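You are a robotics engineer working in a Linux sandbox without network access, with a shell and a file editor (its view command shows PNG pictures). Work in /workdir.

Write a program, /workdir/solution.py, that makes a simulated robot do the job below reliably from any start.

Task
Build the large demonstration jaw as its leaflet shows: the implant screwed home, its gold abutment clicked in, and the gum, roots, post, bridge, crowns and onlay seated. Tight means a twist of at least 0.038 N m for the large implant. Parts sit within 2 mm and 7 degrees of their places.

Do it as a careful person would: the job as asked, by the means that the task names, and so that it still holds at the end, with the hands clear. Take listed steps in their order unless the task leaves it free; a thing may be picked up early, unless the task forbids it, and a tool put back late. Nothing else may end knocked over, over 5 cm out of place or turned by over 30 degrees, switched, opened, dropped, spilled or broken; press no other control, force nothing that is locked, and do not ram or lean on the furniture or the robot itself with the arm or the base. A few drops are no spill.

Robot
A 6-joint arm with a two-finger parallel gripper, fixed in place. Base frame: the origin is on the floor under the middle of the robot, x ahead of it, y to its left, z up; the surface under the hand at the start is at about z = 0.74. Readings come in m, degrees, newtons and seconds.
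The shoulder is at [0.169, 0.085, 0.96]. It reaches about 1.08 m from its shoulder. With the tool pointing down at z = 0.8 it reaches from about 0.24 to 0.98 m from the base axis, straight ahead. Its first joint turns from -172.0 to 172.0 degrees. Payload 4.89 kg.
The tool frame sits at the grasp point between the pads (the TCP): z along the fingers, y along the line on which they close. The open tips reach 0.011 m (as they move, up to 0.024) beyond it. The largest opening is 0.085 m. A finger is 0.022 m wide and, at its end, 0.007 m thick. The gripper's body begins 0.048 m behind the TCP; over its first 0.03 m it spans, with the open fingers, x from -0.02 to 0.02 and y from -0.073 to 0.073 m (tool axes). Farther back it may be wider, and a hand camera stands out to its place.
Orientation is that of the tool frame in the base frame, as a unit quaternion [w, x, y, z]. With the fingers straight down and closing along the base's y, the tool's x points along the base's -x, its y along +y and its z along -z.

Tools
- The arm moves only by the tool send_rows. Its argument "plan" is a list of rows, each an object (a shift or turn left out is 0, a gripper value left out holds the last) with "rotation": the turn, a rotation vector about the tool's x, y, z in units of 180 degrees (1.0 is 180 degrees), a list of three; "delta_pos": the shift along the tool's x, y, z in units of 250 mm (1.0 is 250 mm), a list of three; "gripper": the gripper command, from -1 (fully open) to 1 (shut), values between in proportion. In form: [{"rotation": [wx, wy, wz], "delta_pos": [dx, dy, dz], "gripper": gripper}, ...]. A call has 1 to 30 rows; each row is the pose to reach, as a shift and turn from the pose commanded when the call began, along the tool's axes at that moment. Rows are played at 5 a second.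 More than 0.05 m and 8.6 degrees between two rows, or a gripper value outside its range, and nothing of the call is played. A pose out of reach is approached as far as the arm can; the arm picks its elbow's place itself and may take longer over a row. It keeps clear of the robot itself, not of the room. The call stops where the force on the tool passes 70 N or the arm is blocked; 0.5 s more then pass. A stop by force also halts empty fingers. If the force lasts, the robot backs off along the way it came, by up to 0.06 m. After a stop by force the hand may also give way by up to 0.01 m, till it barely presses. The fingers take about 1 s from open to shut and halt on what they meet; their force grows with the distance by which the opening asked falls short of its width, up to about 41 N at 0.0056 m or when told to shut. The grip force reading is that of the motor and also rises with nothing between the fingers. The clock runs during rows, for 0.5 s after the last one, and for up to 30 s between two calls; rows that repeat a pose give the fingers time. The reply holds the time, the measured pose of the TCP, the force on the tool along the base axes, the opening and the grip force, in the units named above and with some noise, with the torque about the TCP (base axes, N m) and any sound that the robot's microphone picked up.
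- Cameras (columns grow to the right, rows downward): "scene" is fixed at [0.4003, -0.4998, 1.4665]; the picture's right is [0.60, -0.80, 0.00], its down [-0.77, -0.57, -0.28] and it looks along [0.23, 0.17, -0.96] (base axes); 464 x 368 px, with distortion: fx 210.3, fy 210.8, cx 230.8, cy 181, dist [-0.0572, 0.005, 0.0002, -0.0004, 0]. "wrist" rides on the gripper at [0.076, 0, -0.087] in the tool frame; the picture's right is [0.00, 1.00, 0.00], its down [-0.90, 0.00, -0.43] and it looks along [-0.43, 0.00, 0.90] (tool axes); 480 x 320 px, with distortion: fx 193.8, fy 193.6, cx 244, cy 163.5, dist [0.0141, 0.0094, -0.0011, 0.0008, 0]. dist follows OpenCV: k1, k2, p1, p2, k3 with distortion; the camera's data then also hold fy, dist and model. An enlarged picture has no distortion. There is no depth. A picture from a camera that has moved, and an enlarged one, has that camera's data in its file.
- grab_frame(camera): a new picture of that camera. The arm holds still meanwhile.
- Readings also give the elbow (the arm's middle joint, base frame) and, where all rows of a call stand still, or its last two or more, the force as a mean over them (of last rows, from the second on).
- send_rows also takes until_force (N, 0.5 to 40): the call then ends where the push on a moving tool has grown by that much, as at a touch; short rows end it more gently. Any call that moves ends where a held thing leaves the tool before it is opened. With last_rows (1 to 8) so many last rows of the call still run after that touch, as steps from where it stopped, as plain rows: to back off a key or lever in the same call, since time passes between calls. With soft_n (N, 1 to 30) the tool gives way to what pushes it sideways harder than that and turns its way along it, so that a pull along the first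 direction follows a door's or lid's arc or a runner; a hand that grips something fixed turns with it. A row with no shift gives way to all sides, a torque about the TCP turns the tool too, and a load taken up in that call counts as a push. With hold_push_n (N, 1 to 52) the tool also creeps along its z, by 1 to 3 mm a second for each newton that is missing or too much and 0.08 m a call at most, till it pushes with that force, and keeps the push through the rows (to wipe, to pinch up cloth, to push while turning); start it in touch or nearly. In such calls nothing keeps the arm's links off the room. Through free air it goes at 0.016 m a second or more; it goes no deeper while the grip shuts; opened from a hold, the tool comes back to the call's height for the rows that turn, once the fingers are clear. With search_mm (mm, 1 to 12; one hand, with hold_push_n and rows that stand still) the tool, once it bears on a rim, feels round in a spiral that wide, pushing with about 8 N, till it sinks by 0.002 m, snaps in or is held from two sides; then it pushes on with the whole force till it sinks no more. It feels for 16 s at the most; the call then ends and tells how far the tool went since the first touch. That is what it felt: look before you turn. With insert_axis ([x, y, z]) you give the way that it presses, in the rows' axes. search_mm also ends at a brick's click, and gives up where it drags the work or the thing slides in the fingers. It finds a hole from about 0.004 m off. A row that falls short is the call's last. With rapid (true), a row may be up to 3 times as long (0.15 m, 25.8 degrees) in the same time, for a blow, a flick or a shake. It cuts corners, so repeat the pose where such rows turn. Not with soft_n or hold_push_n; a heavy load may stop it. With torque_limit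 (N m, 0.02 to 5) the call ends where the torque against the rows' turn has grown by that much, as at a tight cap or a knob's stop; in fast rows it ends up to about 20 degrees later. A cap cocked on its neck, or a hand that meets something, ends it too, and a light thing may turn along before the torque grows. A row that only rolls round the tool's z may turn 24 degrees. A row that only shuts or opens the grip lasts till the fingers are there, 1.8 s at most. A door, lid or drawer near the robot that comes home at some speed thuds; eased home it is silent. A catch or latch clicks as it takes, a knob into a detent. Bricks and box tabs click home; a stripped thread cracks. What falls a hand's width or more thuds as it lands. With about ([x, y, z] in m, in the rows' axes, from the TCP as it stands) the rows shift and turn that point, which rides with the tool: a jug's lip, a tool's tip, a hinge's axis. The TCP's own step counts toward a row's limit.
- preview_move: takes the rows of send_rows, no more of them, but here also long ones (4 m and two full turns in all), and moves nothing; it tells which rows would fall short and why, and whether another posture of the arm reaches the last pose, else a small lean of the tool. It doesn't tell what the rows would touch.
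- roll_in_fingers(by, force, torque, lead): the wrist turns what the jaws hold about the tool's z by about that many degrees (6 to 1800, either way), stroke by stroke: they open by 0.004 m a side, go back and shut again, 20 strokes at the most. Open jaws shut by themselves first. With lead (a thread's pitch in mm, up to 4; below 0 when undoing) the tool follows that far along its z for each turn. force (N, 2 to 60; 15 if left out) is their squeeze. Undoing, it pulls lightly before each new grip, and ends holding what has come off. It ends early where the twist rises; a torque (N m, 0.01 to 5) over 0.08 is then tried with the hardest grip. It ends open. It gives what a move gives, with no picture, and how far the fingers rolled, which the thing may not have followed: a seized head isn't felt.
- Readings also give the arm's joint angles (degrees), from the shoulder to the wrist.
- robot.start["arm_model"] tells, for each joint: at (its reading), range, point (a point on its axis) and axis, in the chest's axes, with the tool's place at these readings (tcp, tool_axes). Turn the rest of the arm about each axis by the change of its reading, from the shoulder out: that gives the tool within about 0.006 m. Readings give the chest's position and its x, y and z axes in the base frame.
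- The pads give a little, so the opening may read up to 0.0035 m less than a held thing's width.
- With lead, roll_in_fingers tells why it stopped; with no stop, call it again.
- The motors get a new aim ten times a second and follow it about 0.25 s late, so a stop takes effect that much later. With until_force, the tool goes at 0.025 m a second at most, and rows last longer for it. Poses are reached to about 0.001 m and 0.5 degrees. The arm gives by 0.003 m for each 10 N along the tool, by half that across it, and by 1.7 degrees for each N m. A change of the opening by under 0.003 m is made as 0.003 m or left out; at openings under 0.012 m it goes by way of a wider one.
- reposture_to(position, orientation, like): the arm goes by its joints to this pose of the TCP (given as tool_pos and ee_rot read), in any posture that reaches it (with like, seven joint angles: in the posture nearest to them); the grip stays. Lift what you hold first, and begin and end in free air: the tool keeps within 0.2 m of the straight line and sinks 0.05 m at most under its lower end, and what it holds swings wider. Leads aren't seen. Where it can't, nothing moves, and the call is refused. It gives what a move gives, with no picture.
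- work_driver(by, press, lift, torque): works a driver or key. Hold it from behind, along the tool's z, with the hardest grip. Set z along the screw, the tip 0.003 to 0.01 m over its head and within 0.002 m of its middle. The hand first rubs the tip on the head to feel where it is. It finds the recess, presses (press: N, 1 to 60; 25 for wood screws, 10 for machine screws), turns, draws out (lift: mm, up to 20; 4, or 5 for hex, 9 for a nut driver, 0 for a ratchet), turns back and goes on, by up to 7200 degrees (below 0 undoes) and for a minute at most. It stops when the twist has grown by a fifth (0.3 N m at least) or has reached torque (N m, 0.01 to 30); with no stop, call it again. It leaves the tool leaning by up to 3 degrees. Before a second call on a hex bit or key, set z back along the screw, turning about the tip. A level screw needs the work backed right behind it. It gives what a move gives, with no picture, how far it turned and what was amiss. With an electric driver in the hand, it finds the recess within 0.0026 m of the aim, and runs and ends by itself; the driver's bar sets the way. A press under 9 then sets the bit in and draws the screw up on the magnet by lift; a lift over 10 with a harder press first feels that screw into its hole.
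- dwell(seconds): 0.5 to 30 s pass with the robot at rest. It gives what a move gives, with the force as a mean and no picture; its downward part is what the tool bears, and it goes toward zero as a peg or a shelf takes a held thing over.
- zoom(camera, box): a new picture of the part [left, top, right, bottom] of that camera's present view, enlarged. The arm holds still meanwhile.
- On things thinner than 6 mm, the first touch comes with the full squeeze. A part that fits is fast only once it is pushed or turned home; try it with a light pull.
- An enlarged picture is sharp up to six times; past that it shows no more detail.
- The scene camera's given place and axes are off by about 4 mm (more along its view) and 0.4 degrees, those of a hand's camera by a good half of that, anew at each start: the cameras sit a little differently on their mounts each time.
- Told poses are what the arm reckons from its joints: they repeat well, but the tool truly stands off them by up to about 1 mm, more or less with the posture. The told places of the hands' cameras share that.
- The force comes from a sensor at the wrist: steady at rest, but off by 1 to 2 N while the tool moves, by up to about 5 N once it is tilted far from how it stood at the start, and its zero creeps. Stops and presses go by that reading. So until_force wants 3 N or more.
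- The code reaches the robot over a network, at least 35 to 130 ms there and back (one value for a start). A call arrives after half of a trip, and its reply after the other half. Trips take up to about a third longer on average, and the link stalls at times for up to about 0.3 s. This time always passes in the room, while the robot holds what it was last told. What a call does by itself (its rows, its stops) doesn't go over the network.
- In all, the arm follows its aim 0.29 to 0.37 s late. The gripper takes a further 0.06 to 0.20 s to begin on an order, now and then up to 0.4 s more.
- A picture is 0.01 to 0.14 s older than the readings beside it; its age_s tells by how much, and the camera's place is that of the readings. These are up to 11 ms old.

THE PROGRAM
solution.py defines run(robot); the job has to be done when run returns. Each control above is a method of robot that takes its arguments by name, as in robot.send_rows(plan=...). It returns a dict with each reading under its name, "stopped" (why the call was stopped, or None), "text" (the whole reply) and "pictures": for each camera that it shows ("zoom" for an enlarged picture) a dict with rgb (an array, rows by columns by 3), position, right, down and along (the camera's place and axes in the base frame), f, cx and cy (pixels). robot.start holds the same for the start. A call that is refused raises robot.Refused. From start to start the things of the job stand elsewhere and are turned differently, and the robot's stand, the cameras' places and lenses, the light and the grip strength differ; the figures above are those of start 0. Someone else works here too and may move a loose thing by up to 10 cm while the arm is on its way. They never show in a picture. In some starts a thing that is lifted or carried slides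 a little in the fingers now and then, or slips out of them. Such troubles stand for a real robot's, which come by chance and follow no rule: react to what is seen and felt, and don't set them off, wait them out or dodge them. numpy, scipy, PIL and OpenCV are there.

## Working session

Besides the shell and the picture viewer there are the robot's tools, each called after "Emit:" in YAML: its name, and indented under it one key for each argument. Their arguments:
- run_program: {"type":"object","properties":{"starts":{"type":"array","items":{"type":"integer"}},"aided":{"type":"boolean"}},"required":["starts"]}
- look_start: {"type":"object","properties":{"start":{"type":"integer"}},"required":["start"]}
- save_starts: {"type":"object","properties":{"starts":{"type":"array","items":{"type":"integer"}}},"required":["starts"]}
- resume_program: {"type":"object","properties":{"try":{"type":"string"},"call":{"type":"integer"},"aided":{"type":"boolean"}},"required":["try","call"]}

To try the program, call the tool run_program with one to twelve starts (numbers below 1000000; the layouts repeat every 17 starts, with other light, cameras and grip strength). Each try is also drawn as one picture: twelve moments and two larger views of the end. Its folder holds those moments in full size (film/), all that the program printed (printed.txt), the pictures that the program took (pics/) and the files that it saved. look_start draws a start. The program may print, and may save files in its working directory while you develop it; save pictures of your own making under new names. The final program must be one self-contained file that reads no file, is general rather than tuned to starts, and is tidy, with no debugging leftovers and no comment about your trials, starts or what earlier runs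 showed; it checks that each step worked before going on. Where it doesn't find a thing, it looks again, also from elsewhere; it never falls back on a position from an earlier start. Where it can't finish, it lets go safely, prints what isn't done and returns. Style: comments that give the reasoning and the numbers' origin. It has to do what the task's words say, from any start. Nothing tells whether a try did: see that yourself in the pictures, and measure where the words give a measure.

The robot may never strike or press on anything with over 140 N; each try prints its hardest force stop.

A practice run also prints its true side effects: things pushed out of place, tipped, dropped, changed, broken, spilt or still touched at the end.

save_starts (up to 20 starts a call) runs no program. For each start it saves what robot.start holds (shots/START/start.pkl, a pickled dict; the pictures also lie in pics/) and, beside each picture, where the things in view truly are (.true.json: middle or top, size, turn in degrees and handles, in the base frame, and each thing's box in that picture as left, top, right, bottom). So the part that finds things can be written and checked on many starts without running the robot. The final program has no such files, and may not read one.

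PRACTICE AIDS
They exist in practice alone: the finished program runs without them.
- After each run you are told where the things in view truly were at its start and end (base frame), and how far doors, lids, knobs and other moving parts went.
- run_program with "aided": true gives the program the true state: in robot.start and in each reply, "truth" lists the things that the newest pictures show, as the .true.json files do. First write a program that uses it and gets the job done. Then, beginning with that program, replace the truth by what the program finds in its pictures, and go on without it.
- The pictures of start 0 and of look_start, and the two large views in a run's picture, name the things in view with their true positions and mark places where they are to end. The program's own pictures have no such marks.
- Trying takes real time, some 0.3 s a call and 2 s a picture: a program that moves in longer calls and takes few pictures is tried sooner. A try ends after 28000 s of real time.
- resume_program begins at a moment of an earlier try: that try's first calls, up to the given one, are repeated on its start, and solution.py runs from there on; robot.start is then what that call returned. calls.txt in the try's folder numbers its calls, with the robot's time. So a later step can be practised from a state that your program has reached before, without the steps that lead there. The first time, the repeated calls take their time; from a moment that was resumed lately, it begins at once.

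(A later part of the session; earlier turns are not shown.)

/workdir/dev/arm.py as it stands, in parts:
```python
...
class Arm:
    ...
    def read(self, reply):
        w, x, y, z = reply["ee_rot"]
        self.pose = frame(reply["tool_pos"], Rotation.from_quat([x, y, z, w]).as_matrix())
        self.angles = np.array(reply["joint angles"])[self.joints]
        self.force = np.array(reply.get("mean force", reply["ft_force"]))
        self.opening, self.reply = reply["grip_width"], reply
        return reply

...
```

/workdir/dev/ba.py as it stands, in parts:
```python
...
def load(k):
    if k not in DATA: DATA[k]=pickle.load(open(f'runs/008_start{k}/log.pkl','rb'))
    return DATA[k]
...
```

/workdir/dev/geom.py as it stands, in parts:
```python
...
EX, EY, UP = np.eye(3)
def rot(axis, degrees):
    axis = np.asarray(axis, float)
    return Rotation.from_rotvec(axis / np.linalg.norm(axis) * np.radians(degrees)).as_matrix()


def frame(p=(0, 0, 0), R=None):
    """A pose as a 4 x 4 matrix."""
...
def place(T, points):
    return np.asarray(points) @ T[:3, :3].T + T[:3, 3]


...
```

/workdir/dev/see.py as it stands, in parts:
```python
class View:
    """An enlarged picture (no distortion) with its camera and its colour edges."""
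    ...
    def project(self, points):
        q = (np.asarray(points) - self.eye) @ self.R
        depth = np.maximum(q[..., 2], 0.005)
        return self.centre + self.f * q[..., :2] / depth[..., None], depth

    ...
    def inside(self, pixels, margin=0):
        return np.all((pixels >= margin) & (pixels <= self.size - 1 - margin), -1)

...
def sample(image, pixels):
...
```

Emit:
run_program:
  starts: [0,2,6,8,9,10,11,12,13,14,15,16]
  aided: true

```text
start 0: the program ran to its end; ended at 19 s after 28 calls; force stops 0; side effects: none; picture: runs/012_start0/film.png
truly, at the start (base frame, m): demonstration jaw block middle [0.522, -0.601, 0.769], turned -91.0 degrees; gum strip middle [0.614, -0.592, 0.745], turned -87.0 degrees; hollow canine root middle [0.581, -0.458, 0.763], turned -16.0 degrees; premolar root middle [0.69, -0.775, 0.769], turned 6.0 degrees; molar root middle [0.728, -0.554, 0.769], turned 118.0 degrees; drilled molar middle [0.506, -0.79, 0.769], turned -71.0 degrees; core post middle [0.421, -0.457, 0.776], turned -91.0 degrees; molar onlay middle [0.417, -0.739, 0.779], turned -91.0 degrees; large bridge middle [0.591, -0.385, 0.753], turned 136.0 degrees; large pointed crown middle [0.344, -0.424, 0.756], turned 177.0 degrees; large implant crown middle [0.561, -0.764, 0.753], turned 100.0 degrees; large implant middle [0.348, -0.487, 0.747], turned -14.0 degrees; implant abutment middle [0.418, -0.645, 0.779], turned -91.0 degrees; blue mailer right front ear middle [0.393, -0.116, 0.741], turned to -0.0 degrees (shut 90.0, open 0.0); blue mailer right inner wall middle [0.48, -0.187, 0.741], turned to 0.0 degrees (shut 90.0, open 0.0); blue mailer right wall top middle [0.48, -0.155, 0.741], turned to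 0.0 degrees (shut 90.0, open 0.0)
truly, at the end (base frame, m): demonstration jaw block middle [0.522, -0.601, 0.769], turned -91.0 degrees; gum strip middle [0.614, -0.592, 0.745], turned -87.0 degrees; hollow canine root middle [0.581, -0.458, 0.763], turned -16.0 degrees; premolar root middle [0.69, -0.775, 0.769], turned 6.0 degrees; molar root middle [0.728, -0.554, 0.769], turned 118.0 degrees; drilled molar middle [0.506, -0.79, 0.769], turned -71.0 degrees; large bridge middle [0.591, -0.385, 0.753], turned 136.0 degrees; large pointed crown middle [0.344, -0.424, 0.756], turned 177.0 degrees; large implant crown middle [0.561, -0.764, 0.753], turned 100.0 degrees; large implant middle [0.348, -0.487, 0.747], turned -14.0 degrees; root rack middle [0.419, -0.575, 0.758], turned -91.0 degrees; demonstration jaw leaflet middle [0.865, -0.522, 0.873], turned -89.0 degrees
truly, parts that move: blue mailer right front ear turns from 90 (shut) to 0 (open) degrees: -0 at the start, -0 to -0 on the way, -0 at the end; blue mailer right inner wall turns from 90 (shut) to 0 (open) degrees: 0 at the start, 0 to 0 on the way, 0 at the end; blue mailer right wall top turns from 90 (shut) to 0 (open) degrees: 0 at the start, 0 to 0 on the way, 0 at the end

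start 2: the program ran to its end; ended at 24 s after 28 calls; force stops 0; side effects: none; picture: runs/012_start2/film.png
truly, at the start (base frame, m): demonstration jaw block middle [0.33, 0.675, 0.769], turned -49.0 degrees; gum strip middle [0.401, 0.764, 0.745], turned -42.0 degrees; hollow canine root middle [0.217, 0.771, 0.763], turned -131.0 degrees; premolar root middle [0.554, 0.69, 0.769], turned 92.0 degrees; molar root middle [0.254, 0.902, 0.769], turned -119.0 degrees; drilled molar middle [0.331, 0.896, 0.769], turned -163.0 degrees; molar onlay middle [0.36, 0.516, 0.779], turned -45.0 degrees; large bridge middle [0.089, 0.857, 0.753], turned 115.0 degrees; large pointed crown middle [0.206, 0.585, 0.756], turned -41.0 degrees; large implant crown middle [0.499, 0.781, 0.753], turned -17.0 degrees; large implant middle [0.438, 0.746, 0.753], turned 152.0 degrees
truly, at the end (base frame, m): demonstration jaw block middle [0.33, 0.675, 0.769], turned -49.0 degrees; gum strip middle [0.401, 0.764, 0.745], turned -42.0 degrees; hollow canine root middle [0.217, 0.771, 0.763], turned -131.0 degrees; premolar root middle [0.554, 0.69, 0.769], turned 92.0 degrees; molar root middle [0.254, 0.902, 0.769], turned -119.0 degrees; drilled molar middle [0.331, 0.896, 0.769], turned -163.0 degrees; molar onlay middle [0.36, 0.516, 0.779], turned -45.0 degrees; large bridge middle [0.089, 0.857, 0.753], turned 115.0 degrees; large pointed crown middle [0.206, 0.585, 0.756], turned -41.0 degrees; large implant crown middle [0.499, 0.781, 0.753], turned -17.0 degrees; large implant middle [0.438, 0.746, 0.753], turned 152.0 degrees; root rack middle [0.244, 0.633, 0.758], turned -45.0 degrees; demonstration jaw leaflet middle [0.494, 0.99, 0.873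], turned -47.0 degrees
truly, parts that move: blue mailer right inner wall turns from 90 (shut) to 0 (open) degrees: 0 at the start, 0 to 0 on the way, 0 at the end; blue mailer right wall top turns from 90 (shut) to 0 (open) degrees: 0 at the start, 0 to 0 on the way, 0 at the end; blue mailer right outer wall turns from 90 (shut) to 0 (open) degrees: -0 at the start, -0 to -0 on the way, -0 at the end; blue mailer right front ear turns from 90 (shut) to 0 (open) degrees: -0 at the start, -0 to -0 on the way, -0 at the end

start 6: the program ran to its end; ended at 18 s after 28 calls; force stops 0; side effects: none; picture: runs/012_start6/film.png
truly, at the start (base frame, m): demonstration jaw block middle [0.63, -0.479, 0.769], turned -96.0 degrees; gum strip middle [0.735, -0.475, 0.745], turned -90.0 degrees; hollow canine root middle [0.574, -0.296, 0.763], turned 84.0 degrees; premolar root middle [0.752, -0.586, 0.769], turned -3.0 degrees; molar root middle [0.74, -0.337, 0.769], turned 19.0 degrees; drilled molar middle [0.635, -0.232, 0.769], turned 155.0 degrees; core post middle [0.51, -0.35, 0.776], turned -90.0 degrees; molar onlay middle [0.512, -0.632, 0.779], turned -90.0 degrees; large bridge middle [0.499, -0.18, 0.753], turned -89.0 degrees; large pointed crown middle [0.831, -0.502, 0.756], turned -120.0 degrees; large implant crown middle [0.796, -0.611, 0.753], turned 90.0 degrees; large implant middle [0.428, -0.339, 0.746], turned -148.0 degrees; implant abutment middle [0.511, -0.538, 0.779], turned -90.0 degrees; root rack middle [0.511, -0.467, 0.758], turned -90.0 degrees; address label middle [0.722, -0.145, 0.815], turned -90.0 degrees; blue mailer right inner wall middle [0.58, -0.087, 0.741], turned to 0.0 degrees (shut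 90.0, open 0.0)
truly, at the end (base frame, m): demonstration jaw block middle [0.63, -0.479, 0.769], turned -96.0 degrees; gum strip middle [0.735, -0.475, 0.745], turned -90.0 degrees; hollow canine root middle [0.574, -0.296, 0.763], turned 84.0 degrees; premolar root middle [0.752, -0.586, 0.769], turned -3.0 degrees; molar root middle [0.74, -0.337, 0.769], turned 19.0 degrees; drilled molar middle [0.635, -0.232, 0.769], turned 155.0 degrees; molar onlay middle [0.512, -0.632, 0.779], turned -90.0 degrees; large bridge middle [0.499, -0.18, 0.753], turned -89.0 degrees; large pointed crown middle [0.831, -0.502, 0.756], turned -120.0 degrees; large implant crown middle [0.796, -0.611, 0.753], turned 90.0 degrees; large implant middle [0.428, -0.339, 0.746], turned -148.0 degrees; implant abutment middle [0.511, -0.538, 0.779], turned -90.0 degrees; root rack middle [0.511, -0.467, 0.758], turned -90.0 degrees; demonstration jaw leaflet middle [0.975, -0.468, 0.873], turned -94.0 degrees
truly, parts that move: blue mailer right inner wall turns from 90 (shut) to 0 (open) degrees: 0 at the start, 0 to 0 on the way, 0 at the end

start 8: the program ran to its end; ended at 21 s after 28 calls; force stops 0; side effects: none; picture: runs/012_start8/film.png
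truly, at the start (base frame, m): demonstration jaw block middle [0.692, -0.503, 0.769], turned -88.0 degrees; gum strip middle [0.785, -0.475, 0.745], turned -90.0 degrees; hollow canine root middle [0.615, -0.424, 0.763], turned -117.0 degrees; premolar root middle [0.501, -0.359, 0.769], turned 138.0 degrees; molar root middle [0.767, -0.341, 0.769], turned 177.0 degrees; drilled molar middle [0.678, -0.34, 0.769], turned -163.0 degrees; core post middle [0.57, -0.358, 0.776], turned -90.0 degrees; molar onlay middle [0.57, -0.639, 0.779], turned -90.0 degrees; large bridge middle [0.546, -0.192, 0.753], turned -162.0 degrees; large pointed crown middle [0.508, -0.519, 0.756], turned -79.0 degrees; large implant crown middle [0.773, -0.643, 0.753], turned 95.0 degrees; large implant middle [0.849, -0.459, 0.747], turned 136.0 degrees; implant abutment middle [0.57, -0.546, 0.779], turned -90.0 degrees
truly, at the end (base frame, m): demonstration jaw block middle [0.692, -0.503, 0.769], turned -88.0 degrees; gum strip middle [0.785, -0.475, 0.745], turned -90.0 degrees; hollow canine root middle [0.615, -0.424, 0.763], turned -117.0 degrees; premolar root middle [0.501, -0.359, 0.769], turned 138.0 degrees; molar root middle [0.767, -0.341, 0.769], turned 177.0 degrees; drilled molar middle [0.678, -0.34, 0.769], turned -163.0 degrees; core post middle [0.57, -0.358, 0.776], turned -90.0 degrees; molar onlay middle [0.57, -0.639, 0.779], turned -90.0 degrees; large pointed crown middle [0.508, -0.519, 0.756], turned -79.0 degrees; large implant crown middle [0.773, -0.643, 0.753], turned 95.0 degrees; large implant middle [0.849, -0.459, 0.747], turned 136.0 degrees; implant abutment middle [0.57, -0.546, 0.779], turned -90.0 degrees; root rack middle [0.57, -0.475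, 0.758], turned -90.0 degrees; demonstration jaw leaflet middle [1.024, -0.4, 0.873], turned -82.0 degrees
truly, parts that move: blue mailer right inner wall turns from 90 (shut) to 0 (open) degrees: 0 at the start, 0 to 0 on the way, 0 at the end

start 9: the program ran to its end; ended at 19 s after 28 calls; force stops 0; side effects: none; picture: runs/012_start9/film.png
truly, at the start (base frame, m): demonstration jaw block middle [0.673, -0.387, 0.769], turned -84.0 degrees; gum strip middle [0.793, -0.359, 0.745], turned -89.0 degrees; hollow canine root middle [0.688, -0.068, 0.763], turned 10.0 degrees; premolar root middle [0.749, -0.569, 0.769], turned -50.0 degrees; molar root middle [0.511, -0.337, 0.769], turned 167.0 degrees; drilled molar middle [0.517, -0.137, 0.769], turned 143.0 degrees; core post middle [0.57, -0.258, 0.776], turned -90.0 degrees; molar onlay middle [0.57, -0.539, 0.779], turned -90.0 degrees; large bridge middle [0.663, -0.216, 0.753], turned -159.0 degrees; large pointed crown middle [0.847, -0.507, 0.756], turned -15.0 degrees; large implant crown middle [0.801, -0.539, 0.753], turned 162.0 degrees; large implant middle [0.761, -0.162, 0.747], turned 141.0 degrees; implant abutment middle [0.57, -0.446, 0.779], turned -90.0 degrees; root rack middle [0.57, -0.375, 0.758], turned -90.0 degrees
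truly, at the end (base frame, m): demonstration jaw block middle [0.673, -0.387, 0.769], turned -84.0 degrees; gum strip middle [0.793, -0.359, 0.745], turned -89.0 degrees; hollow canine root middle [0.688, -0.068, 0.763], turned 10.0 degrees; premolar root middle [0.749, -0.569, 0.769], turned -50.0 degrees; molar root middle [0.511, -0.337, 0.769], turned 167.0 degrees; drilled molar middle [0.517, -0.137, 0.769], turned 143.0 degrees; molar onlay middle [0.57, -0.539, 0.779], turned -90.0 degrees; large bridge middle [0.663, -0.216, 0.753], turned -159.0 degrees; large pointed crown middle [0.847, -0.507, 0.756], turned -15.0 degrees; large implant crown middle [0.801, -0.539, 0.753], turned 162.0 degrees; large implant middle [0.761, -0.162, 0.747], turned 141.0 degrees; demonstration jaw leaflet middle [0.99, -0.352, 0.873], turned -94.0 degrees; root rack middle [0.57, -0.375, 0.758], turned -90.0 degrees
truly, parts that move: blue mailer right inner wall turns from 90 (shut) to 0 (open) degrees: 0 at the start, 0 to 0 on the way, 0 at the end

start 10: the program ran to its end; ended at 21 s after 28 calls; force stops 0; side effects: none; picture: runs/012_start10/film.png
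truly, at the start (base frame, m): demonstration jaw block middle [0.609, -0.464, 0.769], turned -88.0 degrees; gum strip middle [0.714, -0.502, 0.745], turned -84.0 degrees; hollow canine root middle [0.609, -0.319, 0.763], turned -25.0 degrees; premolar root middle [0.636, -0.627, 0.769], turned -73.0 degrees; molar root middle [0.8, -0.445, 0.769], turned -11.0 degrees; drilled molar middle [0.442, -0.357, 0.769], turned 60.0 degrees; core post middle [0.51, -0.385, 0.776], turned -89.0 degrees; molar onlay middle [0.514, -0.666, 0.779], turned -89.0 degrees; large bridge middle [0.574, -0.215, 0.753], turned 44.0 degrees; large pointed crown middle [0.58, -0.64, 0.756], turned 135.0 degrees; large implant crown middle [0.713, -0.659, 0.753], turned -9.0 degrees; large implant middle [0.446, -0.6, 0.747], turned 131.0 degrees; implant abutment middle [0.513, -0.573, 0.779], turned -89.0 degrees
truly, at the end (base frame, m): demonstration jaw block middle [0.609, -0.464, 0.769], turned -88.0 degrees; gum strip middle [0.714, -0.502, 0.745], turned -84.0 degrees; hollow canine root middle [0.609, -0.319, 0.763], turned -25.0 degrees; premolar root middle [0.636, -0.627, 0.769], turned -73.0 degrees; molar root middle [0.8, -0.445, 0.769], turned -11.0 degrees; drilled molar middle [0.442, -0.357, 0.769], turned 60.0 degrees; molar onlay middle [0.514, -0.666, 0.779], turned -89.0 degrees; large bridge middle [0.574, -0.215, 0.753], turned 44.0 degrees; large pointed crown middle [0.58, -0.64, 0.756], turned 135.0 degrees; large implant crown middle [0.713, -0.659, 0.753], turned -9.0 degrees; large implant middle [0.446, -0.6, 0.747], turned 131.0 degrees; implant abutment middle [0.513, -0.573, 0.779], turned -89.0 degrees; root rack middle [0.512, -0.502, 0.758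], turned -89.0 degrees; demonstration jaw leaflet middle [0.977, -0.425, 0.873], turned -77.0 degrees
truly, parts that move: blue mailer right inner wall turns from 90 (shut) to 0 (open) degrees: 0 at the start, 0 to 0 on the way, 0 at the end

start 11: the program ran to its end; ended at 21 s after 28 calls; force stops 0; side effects: none; picture: runs/012_start11/film.png
truly, at the start (base frame, m): demonstration jaw block middle [0.597, -0.416, 0.769], turned -91.0 degrees; gum strip middle [0.697, -0.395, 0.745], turned -87.0 degrees; hollow canine root middle [0.734, -0.421, 0.751], turned 167.0 degrees; premolar root middle [0.413, -0.481, 0.769], turned -177.0 degrees; molar root middle [0.598, -0.192, 0.769], turned 91.0 degrees; drilled molar middle [0.594, -0.244, 0.769], turned 57.0 degrees; core post middle [0.51, -0.232, 0.776], turned -90.0 degrees; molar onlay middle [0.512, -0.514, 0.779], turned -90.0 degrees; large bridge middle [0.668, -0.209, 0.753], turned -84.0 degrees; large pointed crown middle [0.764, -0.437, 0.756], turned 134.0 degrees; large implant crown middle [0.425, -0.307, 0.753], turned 30.0 degrees; large implant middle [0.445, -0.538, 0.747], turned -161.0 degrees; address label middle [0.672, -0.045, 0.815], turned -90.0 degrees; label feeder middle [0.706, -0.045, 0.777], turned -90.0 degrees; blue mailer right inner wall middle [0.53, 0.013, 0.741], turned to 0.0 degrees (shut 90.0, open 0.0); blue mailer right wall top middle [0.53, 0.045, 0.741], turned to 0.0 degrees (shut 90.0, open 0.0)
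truly, at the end (base frame, m): demonstration jaw block middle [0.597, -0.416, 0.769], turned -91.0 degrees; gum strip middle [0.697, -0.395, 0.745], turned -87.0 degrees; hollow canine root middle [0.734, -0.421, 0.751], turned 167.0 degrees; premolar root middle [0.413, -0.481, 0.769], turned -177.0 degrees; molar root middle [0.598, -0.192, 0.769], turned 91.0 degrees; drilled molar middle [0.594, -0.244, 0.769], turned 57.0 degrees; large bridge middle [0.668, -0.209, 0.753], turned -84.0 degrees; large pointed crown middle [0.764, -0.437, 0.756], turned 134.0 degrees; large implant middle [0.445, -0.538, 0.747], turned -161.0 degrees; demonstration jaw leaflet middle [0.914, -0.352, 0.873], turned -95.0 degrees; root rack middle [0.511, -0.35, 0.758], turned -90.0 degrees
truly, parts that move: blue mailer right inner wall turns from 90 (shut) to 0 (open) degrees: 0 at the start, 0 to 0 on the way, 0 at the end; blue mailer right wall top turns from 90 (shut) to 0 (open) degrees: 0 at the start, 0 to 0 on the way, 0 at the end

start 12: the program ran to its end; ended at 20 s after 28 calls; force stops 0; side effects: none; picture: runs/012_start12/film.png
truly, at the start (base frame, m): demonstration jaw block middle [0.518, -0.554, 0.769], turned -97.0 degrees; gum strip middle [0.633, -0.57, 0.745], turned -87.0 degrees; hollow canine root middle [0.469, -0.767, 0.763], turned -174.0 degrees; premolar root middle [0.372, -0.628, 0.769], turned -168.0 degrees; molar root middle [0.357, -0.71, 0.769], turned -2.0 degrees; drilled molar middle [0.42, -0.598, 0.774], turned -90.0 degrees; core post middle [0.42, -0.458, 0.776], turned -90.0 degrees; molar onlay middle [0.42, -0.739, 0.779], turned -90.0 degrees; large bridge middle [0.617, -0.382, 0.753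], turned -33.0 degrees; large pointed crown middle [0.346, -0.479, 0.756], turned 99.0 degrees; large implant crown middle [0.356, -0.79, 0.753], turned 21.0 degrees; large implant middle [0.664, -0.753, 0.747], turned 35.0 degrees; address label middle [0.622, -0.245, 0.815], turned -90.0 degrees; blue mailer right outer wall middle [0.48, -0.123, 0.741], turned to -0.0 degrees (shut 90.0, open 0.0); blue mailer right wall top middle [0.48, -0.155, 0.741], turned to 0.0 degrees (shut 90.0, open 0.0); blue mailer right back ear middle [0.567, -0.116, 0.741], turned to 0.0 degrees (shut 90.0, open 0.0)
truly, at the end (base frame, m): demonstration jaw block middle [0.518, -0.554, 0.769], turned -97.0 degrees; gum strip middle [0.633, -0.57, 0.745], turned -87.0 degrees; hollow canine root middle [0.469, -0.767, 0.763], turned -174.0 degrees; premolar root middle [0.372, -0.628, 0.769], turned -168.0 degrees; molar root middle [0.357, -0.71, 0.769], turned -2.0 degrees; drilled molar middle [0.42, -0.598, 0.774], turned -90.0 degrees; molar onlay middle [0.42, -0.739, 0.779], turned -90.0 degrees; large bridge middle [0.617, -0.382, 0.753], turned -33.0 degrees; large pointed crown middle [0.346, -0.479, 0.756], turned 99.0 degrees; large implant crown middle [0.356, -0.79, 0.753], turned 21.0 degrees; large implant middle [0.664, -0.753, 0.747], turned 35.0 degrees; root rack middle [0.42, -0.575, 0.758], turned -90.0 degrees; demonstration jaw leaflet middle [0.824, -0.553, 0.873], turned -92.0 degrees
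truly, parts that move: blue mailer right outer wall turns from 90 (shut) to 0 (open) degrees: -0 at the start, -0 to -0 on the way, -0 at the end; blue mailer right wall top turns from 90 (shut) to 0 (open) degrees: 0 at the start, 0 to 0 on the way, 0 at the end; blue mailer right back ear turns from 90 (shut) to 0 (open) degrees: 0 at the start, 0 to 0 on the way, 0 at the end; blue mailer right inner wall turns from 90 (shut) to 0 (open) degrees: 0 at the start, 0 to 0 on the way, 0 at the end; blue mailer right front ear turns from 90 (shut) to 0 (open) degrees: -0 at the start, -0 to -0 on the way, -0 at the end; blue mailer right lid wing turns from 90 (shut) to 0 (open) degrees: 0 at the start, 0 to 0 on the way, 0 at the end

start 13: the program ran to its end; ended at 21 s after 28 calls; force stops 0; side effects: none; picture: runs/012_start13/film.png
truly, at the start (base frame, m): demonstration jaw block middle [0.536, -0.466, 0.769], turned -96.0 degrees; gum strip middle [0.653, -0.483, 0.745], turned -92.0 degrees; hollow canine root middle [0.358, -0.399, 0.763], turned 112.0 degrees; premolar root middle [0.357, -0.556, 0.769], turned -8.0 degrees; molar root middle [0.477, -0.281, 0.769], turned -169.0 degrees; drilled molar middle [0.653, -0.319, 0.769], turned 46.0 degrees; core post middle [0.42, -0.358, 0.776], turned -90.0 degrees; molar onlay middle [0.42, -0.639, 0.779], turned -90.0 degrees; large bridge middle [0.476, -0.221, 0.753], turned 11.0 degrees; large pointed crown middle [0.356, -0.644, 0.756], turned 103.0 degrees; large implant crown middle [0.714, -0.42, 0.753], turned 176.0 degrees; large implant middle [0.63, -0.262, 0.747], turned 22.0 degrees; implant abutment middle [0.42, -0.546, 0.779], turned -90.0 degrees
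truly, at the end (base frame, m): demonstration jaw block middle [0.536, -0.466, 0.769], turned -96.0 degrees; gum strip middle [0.653, -0.483, 0.745], turned -92.0 degrees; premolar root middle [0.357, -0.556, 0.769], turned -8.0 degrees; molar root middle [0.477, -0.281, 0.769], turned -169.0 degrees; drilled molar middle [0.653, -0.319, 0.769], turned 46.0 degrees; molar onlay middle [0.42, -0.639, 0.779], turned -90.0 degrees; large bridge middle [0.476, -0.221, 0.753], turned 11.0 degrees; large pointed crown middle [0.356, -0.644, 0.756], turned 103.0 degrees; large implant crown middle [0.714, -0.42, 0.753], turned 176.0 degrees; large implant middle [0.63, -0.262, 0.747], turned 22.0 degrees; root rack middle [0.42, -0.475, 0.758], turned -90.0 degrees; demonstration jaw leaflet middle [0.864, -0.378, 0.873], turned -85.0 degrees
truly, parts that move: blue mailer right inner wall turns from 90 (shut) to 0 (open) degrees: 0 at the start, 0 to 0 on the way, 0 at the end; blue mailer right wall top turns from 90 (shut) to 0 (open) degrees: 0 at the start, 0 to 0 on the way, 0 at the end

start 14: the program ran to its end; ended at 20 s after 28 calls; force stops 0; side effects: none; picture: runs/012_start14/film.png
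truly, at the start (base frame, m): demonstration jaw block middle [0.559, -0.38, 0.769], turned -93.0 degrees; gum strip middle [0.651, -0.386, 0.745], turned -86.0 degrees; hollow canine root middle [0.713, -0.499, 0.763], turned 32.0 degrees; premolar root middle [0.421, -0.332, 0.769], turned -66.0 degrees; molar root middle [0.404, -0.564, 0.769], turned 38.0 degrees; drilled molar middle [0.409, -0.412, 0.769], turned 179.0 degrees; core post middle [0.47, -0.308, 0.776], turned -90.0 degrees; molar onlay middle [0.47, -0.589, 0.779], turned -90.0 degrees; large bridge middle [0.666, -0.219, 0.753], turned 166.0 degrees; large pointed crown middle [0.785, -0.423, 0.756], turned 21.0 degrees; large implant crown middle [0.648, -0.542, 0.753], turned -21.0 degrees; large implant middle [0.758, -0.291, 0.747], turned 89.0 degrees; implant abutment middle [0.47, -0.496, 0.779], turned -90.0 degrees; root rack middle [0.47, -0.425, 0.758], turned -90.0 degrees
truly, at the end (base frame, m): demonstration jaw block middle [0.559, -0.38, 0.769], turned -93.0 degrees; gum strip middle [0.651, -0.386, 0.745], turned -86.0 degrees; hollow canine root middle [0.713, -0.499, 0.763], turned 32.0 degrees; molar root middle [0.404, -0.564, 0.769], turned 38.0 degrees; molar onlay middle [0.47, -0.589, 0.779], turned -90.0 degrees; large bridge middle [0.666, -0.219, 0.753], turned 166.0 degrees; large pointed crown middle [0.785, -0.423, 0.756], turned 21.0 degrees; large implant crown middle [0.648, -0.542, 0.753], turned -21.0 degrees; large implant middle [0.758, -0.291, 0.747], turned 89.0 degrees; root rack middle [0.47, -0.425, 0.758], turned -90.0 degrees; demonstration jaw leaflet middle [0.921, -0.328, 0.873], turned -92.0 degrees
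truly, parts that move: blue mailer right inner wall turns from 90 (shut) to 0 (open) degrees: 0 at the start, 0 to 0 on the way, 0 at the end; blue mailer right wall top turns from 90 (shut) to 0 (open) degrees: 0 at the start, 0 to 0 on the way, 0 at the end

start 15: the program ran to its end; ended at 22 s after 28 calls; force stops 0; side effects: none; picture: runs/012_start15/film.png
truly, at the start (base frame, m): demonstration jaw block middle [0.581, -0.514, 0.769], turned -91.0 degrees; gum strip middle [0.694, -0.594, 0.745], turned -102.0 degrees; hollow canine root middle [0.75, -0.427, 0.763], turned -164.0 degrees; premolar root middle [0.512, -0.555, 0.769], turned -161.0 degrees; molar root middle [0.413, -0.529, 0.769], turned -67.0 degrees; drilled molar middle [0.395, -0.637, 0.769], turned 62.0 degrees; core post middle [0.47, -0.408, 0.776], turned -90.0 degrees; molar onlay middle [0.47, -0.689, 0.779], turned -90.0 degrees; large bridge middle [0.457, -0.261, 0.753], turned -36.0 degrees; large pointed crown middle [0.54, -0.71, 0.756], turned 106.0 degrees; large implant crown middle [0.453, -0.744, 0.753], turned -70.0 degrees; large implant middle [0.731, -0.575, 0.753], turned -7.0 degrees; address label middle [0.672, -0.195, 0.815], turned -90.0 degrees; blue mailer right outer wall middle [0.53, -0.073, 0.741], turned to -0.0 degrees (shut 90.0, open 0.0); blue mailer middle [0.53, 0.04, 0.741], turned -90.0 degrees; blue mailer right back ear middle [0.617, -0.066, 0.741], turned to 0.0 degrees (shut 90.0, open 0.0)
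truly, at the end (base frame, m): demonstration jaw block middle [0.581, -0.514, 0.769], turned -91.0 degrees; gum strip middle [0.694, -0.594, 0.745], turned -102.0 degrees; hollow canine root middle [0.75, -0.427, 0.763], turned -164.0 degrees; premolar root middle [0.512, -0.555, 0.769], turned -161.0 degrees; large bridge middle [0.457, -0.261, 0.753], turned -36.0 degrees; large pointed crown middle [0.54, -0.71, 0.756], turned 106.0 degrees; large implant middle [0.731, -0.575, 0.753], turned -7.0 degrees; root rack middle [0.47, -0.525, 0.758], turned -90.0 degrees; demonstration jaw leaflet middle [0.918, -0.441, 0.873], turned -88.0 degrees
truly, parts that move: blue mailer right outer wall turns from 90 (shut) to 0 (open) degrees: -0 at the start, -0 to -0 on the way, -0 at the end; blue mailer right back ear turns from 90 (shut) to 0 (open) degrees: 0 at the start, 0 to 0 on the way, 0 at the end; blue mailer right inner wall turns from 90 (shut) to 0 (open) degrees: 0 at the start, 0 to 0 on the way, 0 at the end; blue mailer right wall top turns from 90 (shut) to 0 (open) degrees: 0 at the start, 0 to 0 on the way, 0 at the end

start 16: the program ran to its end; ended at 19 s after 28 calls; force stops 0; side effects: none; picture: runs/012_start16/film.png
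truly, at the start (base frame, m): demonstration jaw block middle [0.685, -0.475, 0.769], turned -90.0 degrees; gum strip middle [0.798, -0.466, 0.745], turned -82.0 degrees; hollow canine root middle [0.624, -0.616, 0.763], turned 124.0 degrees; premolar root middle [0.507, -0.654, 0.769], turned 55.0 degrees; molar root middle [0.678, -0.285, 0.769], turned 4.0 degrees; drilled molar middle [0.711, -0.635, 0.769], turned -120.0 degrees; core post middle [0.57, -0.358, 0.776], turned -90.0 degrees; molar onlay middle [0.57, -0.639, 0.779], turned -90.0 degrees; large bridge middle [0.761, -0.294, 0.753], turned 84.0 degrees; large pointed crown middle [0.779, -0.615, 0.756], turned 47.0 degrees; large implant crown middle [0.506, -0.603, 0.753], turned 68.0 degrees; large implant middle [0.617, -0.359, 0.747], turned 89.0 degrees; implant abutment middle [0.57, -0.546, 0.779], turned -90.0 degrees; address label middle [0.772, -0.145, 0.815], turned -90.0 degrees; blue mailer right inner wall middle [0.63, -0.087, 0.741], turned to 0.0 degrees (shut 90.0, open 0.0); blue mailer right wall top middle [0.63, -0.055, 0.741], turned to 0.0 degrees (shut 90.0, open 0.0)
truly, at the end (base frame, m): demonstration jaw block middle [0.685, -0.475, 0.769], turned -90.0 degrees; gum strip middle [0.798, -0.466, 0.745], turned -82.0 degrees; hollow canine root middle [0.624, -0.616, 0.763], turned 124.0 degrees; premolar root middle [0.507, -0.654, 0.769], turned 55.0 degrees; molar root middle [0.678, -0.285, 0.769], turned 4.0 degrees; drilled molar middle [0.711, -0.635, 0.769], turned -120.0 degrees; core post middle [0.57, -0.358, 0.776], turned -90.0 degrees; molar onlay middle [0.57, -0.639, 0.779], turned -90.0 degrees; large bridge middle [0.761, -0.294, 0.753], turned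 84.0 degrees; large pointed crown middle [0.779, -0.615, 0.756], turned 47.0 degrees; large implant crown middle [0.506, -0.603, 0.753], turned 68.0 degrees; large implant middle [0.617, -0.359, 0.747], turned 89.0 degrees; implant abutment middle [0.57, -0.546, 0.779], turned -90.0 degrees; root rack middle [0.57, -0.475, 0.758], turned -90.0 degrees; demonstration jaw leaflet middle [1.017, -0.459, 0.873], turned -102.0 degrees
truly, parts that move: blue mailer right inner wall turns from 90 (shut) to 0 (open) degrees: 0 at the start, 0 to 0 on the way, 0 at the end; blue mailer right wall top turns from 90 (shut) to 0 (open) degrees: 0 at the start, 0 to 0 on the way, 0 at the end
```

```bash
cd /workdir; mkdir -p data; for k in 1 3 4 5 7; do cp runs/011_start$k/log.pkl data/survey$k.pkl; done; for k in 0 2 6 8 9 10 11 12 13 14 15 16; do cp runs/012_start$k/log.pkl data/survey$k.pkl; done
cat dev/ba.py; cat dev/fit_parts.py; cat dev/mont.py
cat > dev/ortho.py <<'E'
import pickle,sys
exec(open('/workdir/dev/geom.py').read()); exec(open('/workdir/dev/see.py').read())
outs=[]
for k in map(int,sys.argv[1:]):
    L=pickle.load(open(f'/workdir/data/survey{k}.pkl','rb')); b=L['truth']['demonstration jaw block']
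    B=frame([*b['centre'][:2],.74],rot(UP,b['yaw']))
    X,Y=np.meshgrid(np.arange(-.42,.42,.001),np.arange(.32,-.30,-.001)); P=place(B,np.dstack([X,Y,0*X]))
    best=np.full(X.shape,9.);img=np.zeros(X.shape+(3,),np.uint8)
    for pic,pose in L['views']:
        v=View(pic); uv,z=v.project(P); d=np.linalg.norm((P-v.eye)[...,:2],axis=-1); ok=v.inside(uv)&(d<best)
        img[ok]=sample(v.rgb,uv)[ok]; best[ok]=d[ok]
    cv2.putText(img,str(k),(10,30),0,1,(255,255,0),2); outs.append(img)
while len(outs)%2: outs.append(0*outs[0])
cv2.imwrite('/workdir/m1.png',np.vstack([np.hstack(outs[i:i+2]) for i in range(0,len(outs),2)])[...,::-1])
E
python3 dev/ortho.py 0 2 6 11
```

```text
import pickle,sys,json,os
for f in ('geom','see','shapes0'): exec(open(f'dev/{f}.py').read())
def box(lo,hi): return [ring(lo[2],(hi[0]-lo[0])/2,(hi[1]-lo[1])/2,0.1)+[(hi[0]+lo[0])/2,(hi[1]+lo[1])/2,0],ring(hi[2],(hi[0]-lo[0])/2,(hi[1]-lo[1])/2,0.1)+[(hi[0]+lo[0])/2,(hi[1]+lo[1])/2,0]]
HAND=Shape([box((-12,41,-30),(12,56,13)),box((-12,-56,-30),(12,-41,13)),box((-20,41,-60),(20,75,-20)),box((-20,-75,-60),(20,-41,-20)),box((-30,-75,-90),(30,75,-50))])
def quat_R(q): return Rotation.from_quat([q[1],q[2],q[3],q[0]]).as_matrix()
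DATA={}
def load(k):
    if k not in DATA: DATA[k]=pickle.load(open(f'runs/008_start{k}/log.pkl','rb'))
    return DATA[k]
def getviews(k,name,mount=np.eye(4)):
    L=[l for l in load(k)[1] if l[0]==name]
    return [View(l[3],mount,[(HAND,frame(l[4],quat_R(l[5])))]) for l in L],(L[0][6] if L else None)
def twist(d,c=np.zeros(3)):
    R=Rotation.from_rotvec(d[3:]).as_matrix(); return frame(c-R@c+d[:3],R)
def bundle(build,P,inst,reaches,free=(0,1,5),fit_mount=False,fixed=(),sig={},others=None,count=300,P0=None,verbose=True):
    """inst: list of dict(pose,views,mount)"""
    keys=[k for k in P if k not in fixed]; P=dict(P); P0=P0 or dict(P); n=len(keys)
    for reach in reaches:
        S=build(P); D=[]
        for k in keys:
            h=.002 if 'taper' in k else .02
            D.append((build_pts(build,{**P,k:P[k]+h})-S.points)/h)
        D=np.array(D).reshape(n,len(S.points),3)
        N=n+12*len(inst); H=np.zeros((N,N)); g=np.zeros(N); res=[]
        for ii,I in enumerate(inst):
            c=place(I['pose'],S.middle)
            for v in I['views']:
                v.set_mount(I['mount'])
                X,G,r,w,sc=edge_terms(S,I['pose'],v,I.get('others',()),reach,count)
                if not len(X): continue
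                e,sh=v.last_edges
                J=np.zeros((len(X),N))
                dl=D[:,e[:,0]]*(1-sh)+D[:,e[:,1]]*sh
                J[:,:n]=np.einsum('kpi,pi->pk',dl,G@I['pose'][:3,:3])
                o=n+12*ii
                J[:,o:o+3]=G; J[:,o+3:o+6]=np.cross(X-c,G)
                J[:,o+6:o+9]=-G@v.R; J[:,o+9:o+12]=-np.cross(X-v.eye,G)@v.R
                s=max(reach*sc*.35,.7); w=w/(1+(r/s)**2)/s**2*.2
                H+=J.T@(J*w[:,None]); g+=J.T@(w*r); res.append(np.abs(r[w*s*s>.03])/sc)
        for i,k in enumerate(keys):
            sg=sig.get(k,.1 if 'taper' in k else .6 if 'pow' in k else 2.); H[i,i]+=1/sg**2; g[i]+=(P0[k]-P[k])/sg**2
        for ii,I in enumerate(inst):
            o=n+12*ii
            for j in range(6): H[o+j,o+j]+=1e2 if j in I.get('free',free) else 1e18
            for j in range(6): H[o+6+j,o+6+j]+=1e4 if fit_mount else 1e18
        d=np.linalg.solve(H,g)
        for i,k in enumerate(keys): P[k]+=d[i]
        for ii,I in enumerate(inst):
            o=n+12*ii
            I['pose']=twist(d[o:o+6],place(I['pose'],S.middle))@I['pose']; I['mount']=I['mount']@twist(d[o+6:o+12])
        res=np.concatenate(res)
    if verbose: print('median res mm %.3f'%(np.median(res)*1000),len(res))
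    return P
class _Pts:
    def __init__(s,solids,rims=(),smooth=()):
        pts=[]
        for r in solids: r=np.array(r); pts+=[r.reshape(-1,3),r[[0,-1]].mean(1)]
        s.points=np.vstack(pts+list(rims))*MM
def build_pts(build,P):
    global Shape
    S=Shape; Shape=_Pts
    try: return build(P).points
    finally: Shape=S
def draw(S,pose,v,others=(),crop=True,size=(320,213),gain=1.4):
    im=np.clip(v.rgb[:,:,::-1]*gain,0,255).astype(np.uint8)
    _,px,_=outline(S,pose,v,others,260)
    x0,y0,k=0,0,size[0]/im.shape[1]
    if crop and len(px):
        c=(px.min(0)+px.max(0))/2; e=(px.max(0)-px.min(0))+24; k=min(size[0]/e[0],size[1]/e[1]); x0,y0=c-np.array(size)/2/k
    im=cv2.warpAffine(im,np.array([[k,0,-x0*k],[0,k,-y0*k]]),size,flags=cv2.INTER_LINEAR)
    for u in px: cv2.circle(im,tuple(((u-[x0,y0])*k*8).astype(int)),5,(255,0,0),-1,cv2.LINE_AA,3)
    return im
def sheet(ims,cols,out='m1.png'):
    ims=list(ims)
    while len(ims)%cols: ims.append(ims[0]*0)
    cv2.imwrite(out,np.vstack([np.hstack(ims[r:r+cols]) for r in range(0,len(ims),cols)]))
def tpose(t,z=.74): return frame([t['centre'][0],t['centre'][1],z],rot(UP,t['yaw']))
def show(P): print({k:round(float(v),2) for k,v in P.items()})
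exec(open('dev/ba.py').read())
_,M=pickle.load(open('dev/block.pkl','rb'))
OUT=pickle.load(open('dev/parts.pkl','rb')) if os.path.exists('dev/parts.pkl') else {}
ims=[]
for name in [n for n in SPEC if any(a in n for a in sys.argv[1:])]:
    build,P0,z,fixed=SPEC[name]; inst=[]
    for k in (5,13,14):
        V,t=getviews(k,name,M[k])
        if name=='root rack': t={'centre':{5:[.47,-.425],13:[.42,-.475],14:[.47,-.425]}[k],'yaw':-90,'tilt':0}
        if V and t['tilt']==0: inst.append(dict(pose=tpose(t,{5:.7401,13:.7408,14:.7407}[k]+z*MM),views=V,mount=M[k],t=t))
    P=bundle(build,P0,inst,[.003,.002,.0015],fixed=list(P0),verbose=False)
    sig={k:1.0 for k in P0 if k[1:-1] in('x','y','slope','saddle','cusps')}
    P=bundle(build,P,inst,[.0025,.002,.002,.0015,.0015,.001,.001,.001,.0007,.0007,.0005,.0005,.0004,.0004],fixed=fixed,P0=P0,sig=sig)
    print(name); show(P) if len(P)<30 else None
    for I in inst: print('   ',np.round((place(I['pose'],[0,0,0])[:2]-I['t']['centre'][:2])*1000,2),round(wrap(yaw_of(I['pose'])-I['t']['yaw']),2),end='')
    S=build(P); print('  size',np.round(S.low*1000,1),np.round(S.high*1000,1))
    OUT[name]=P; I=inst[min(1,len(inst)-1)]; n=len(I['views'])
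    ims+=[draw(S,I['pose'],I['views'][i%n],size=(260,230)) for i in (0,1,2,3,4,7)]
pickle.dump(OUT,open('dev/parts.pkl','wb')); sheet(ims,6)
import cv2,numpy as np,glob,sys
# usage: mont.py out cols width rot files...
out,cols,w,rot=sys.argv[1],int(sys.argv[2]),int(sys.argv[3]),int(sys.argv[4])
fs=sys.argv[5:]
ims=[cv2.imread(x) for x in fs]
h=int(w*ims[0].shape[0]/ims[0].shape[1])
ims=[cv2.resize(i,(w,h),interpolation=cv2.INTER_AREA) for i in ims]
if rot: ims=[np.ascontiguousarray(i[::-1,::-1]) for i in ims][::-1]; fs=fs[::-1]
for i,f in zip(ims,fs): cv2.putText(i,f.split('/')[-1][:-4],(3,12),0,0.4,(0,255,255),1)
while len(ims)%cols: ims.append(np.zeros_like(ims[0]))
cv2.imwrite(out,np.vstack([np.hstack(ims[r:r+cols]) for r in range(0,len(ims),cols)]))
```

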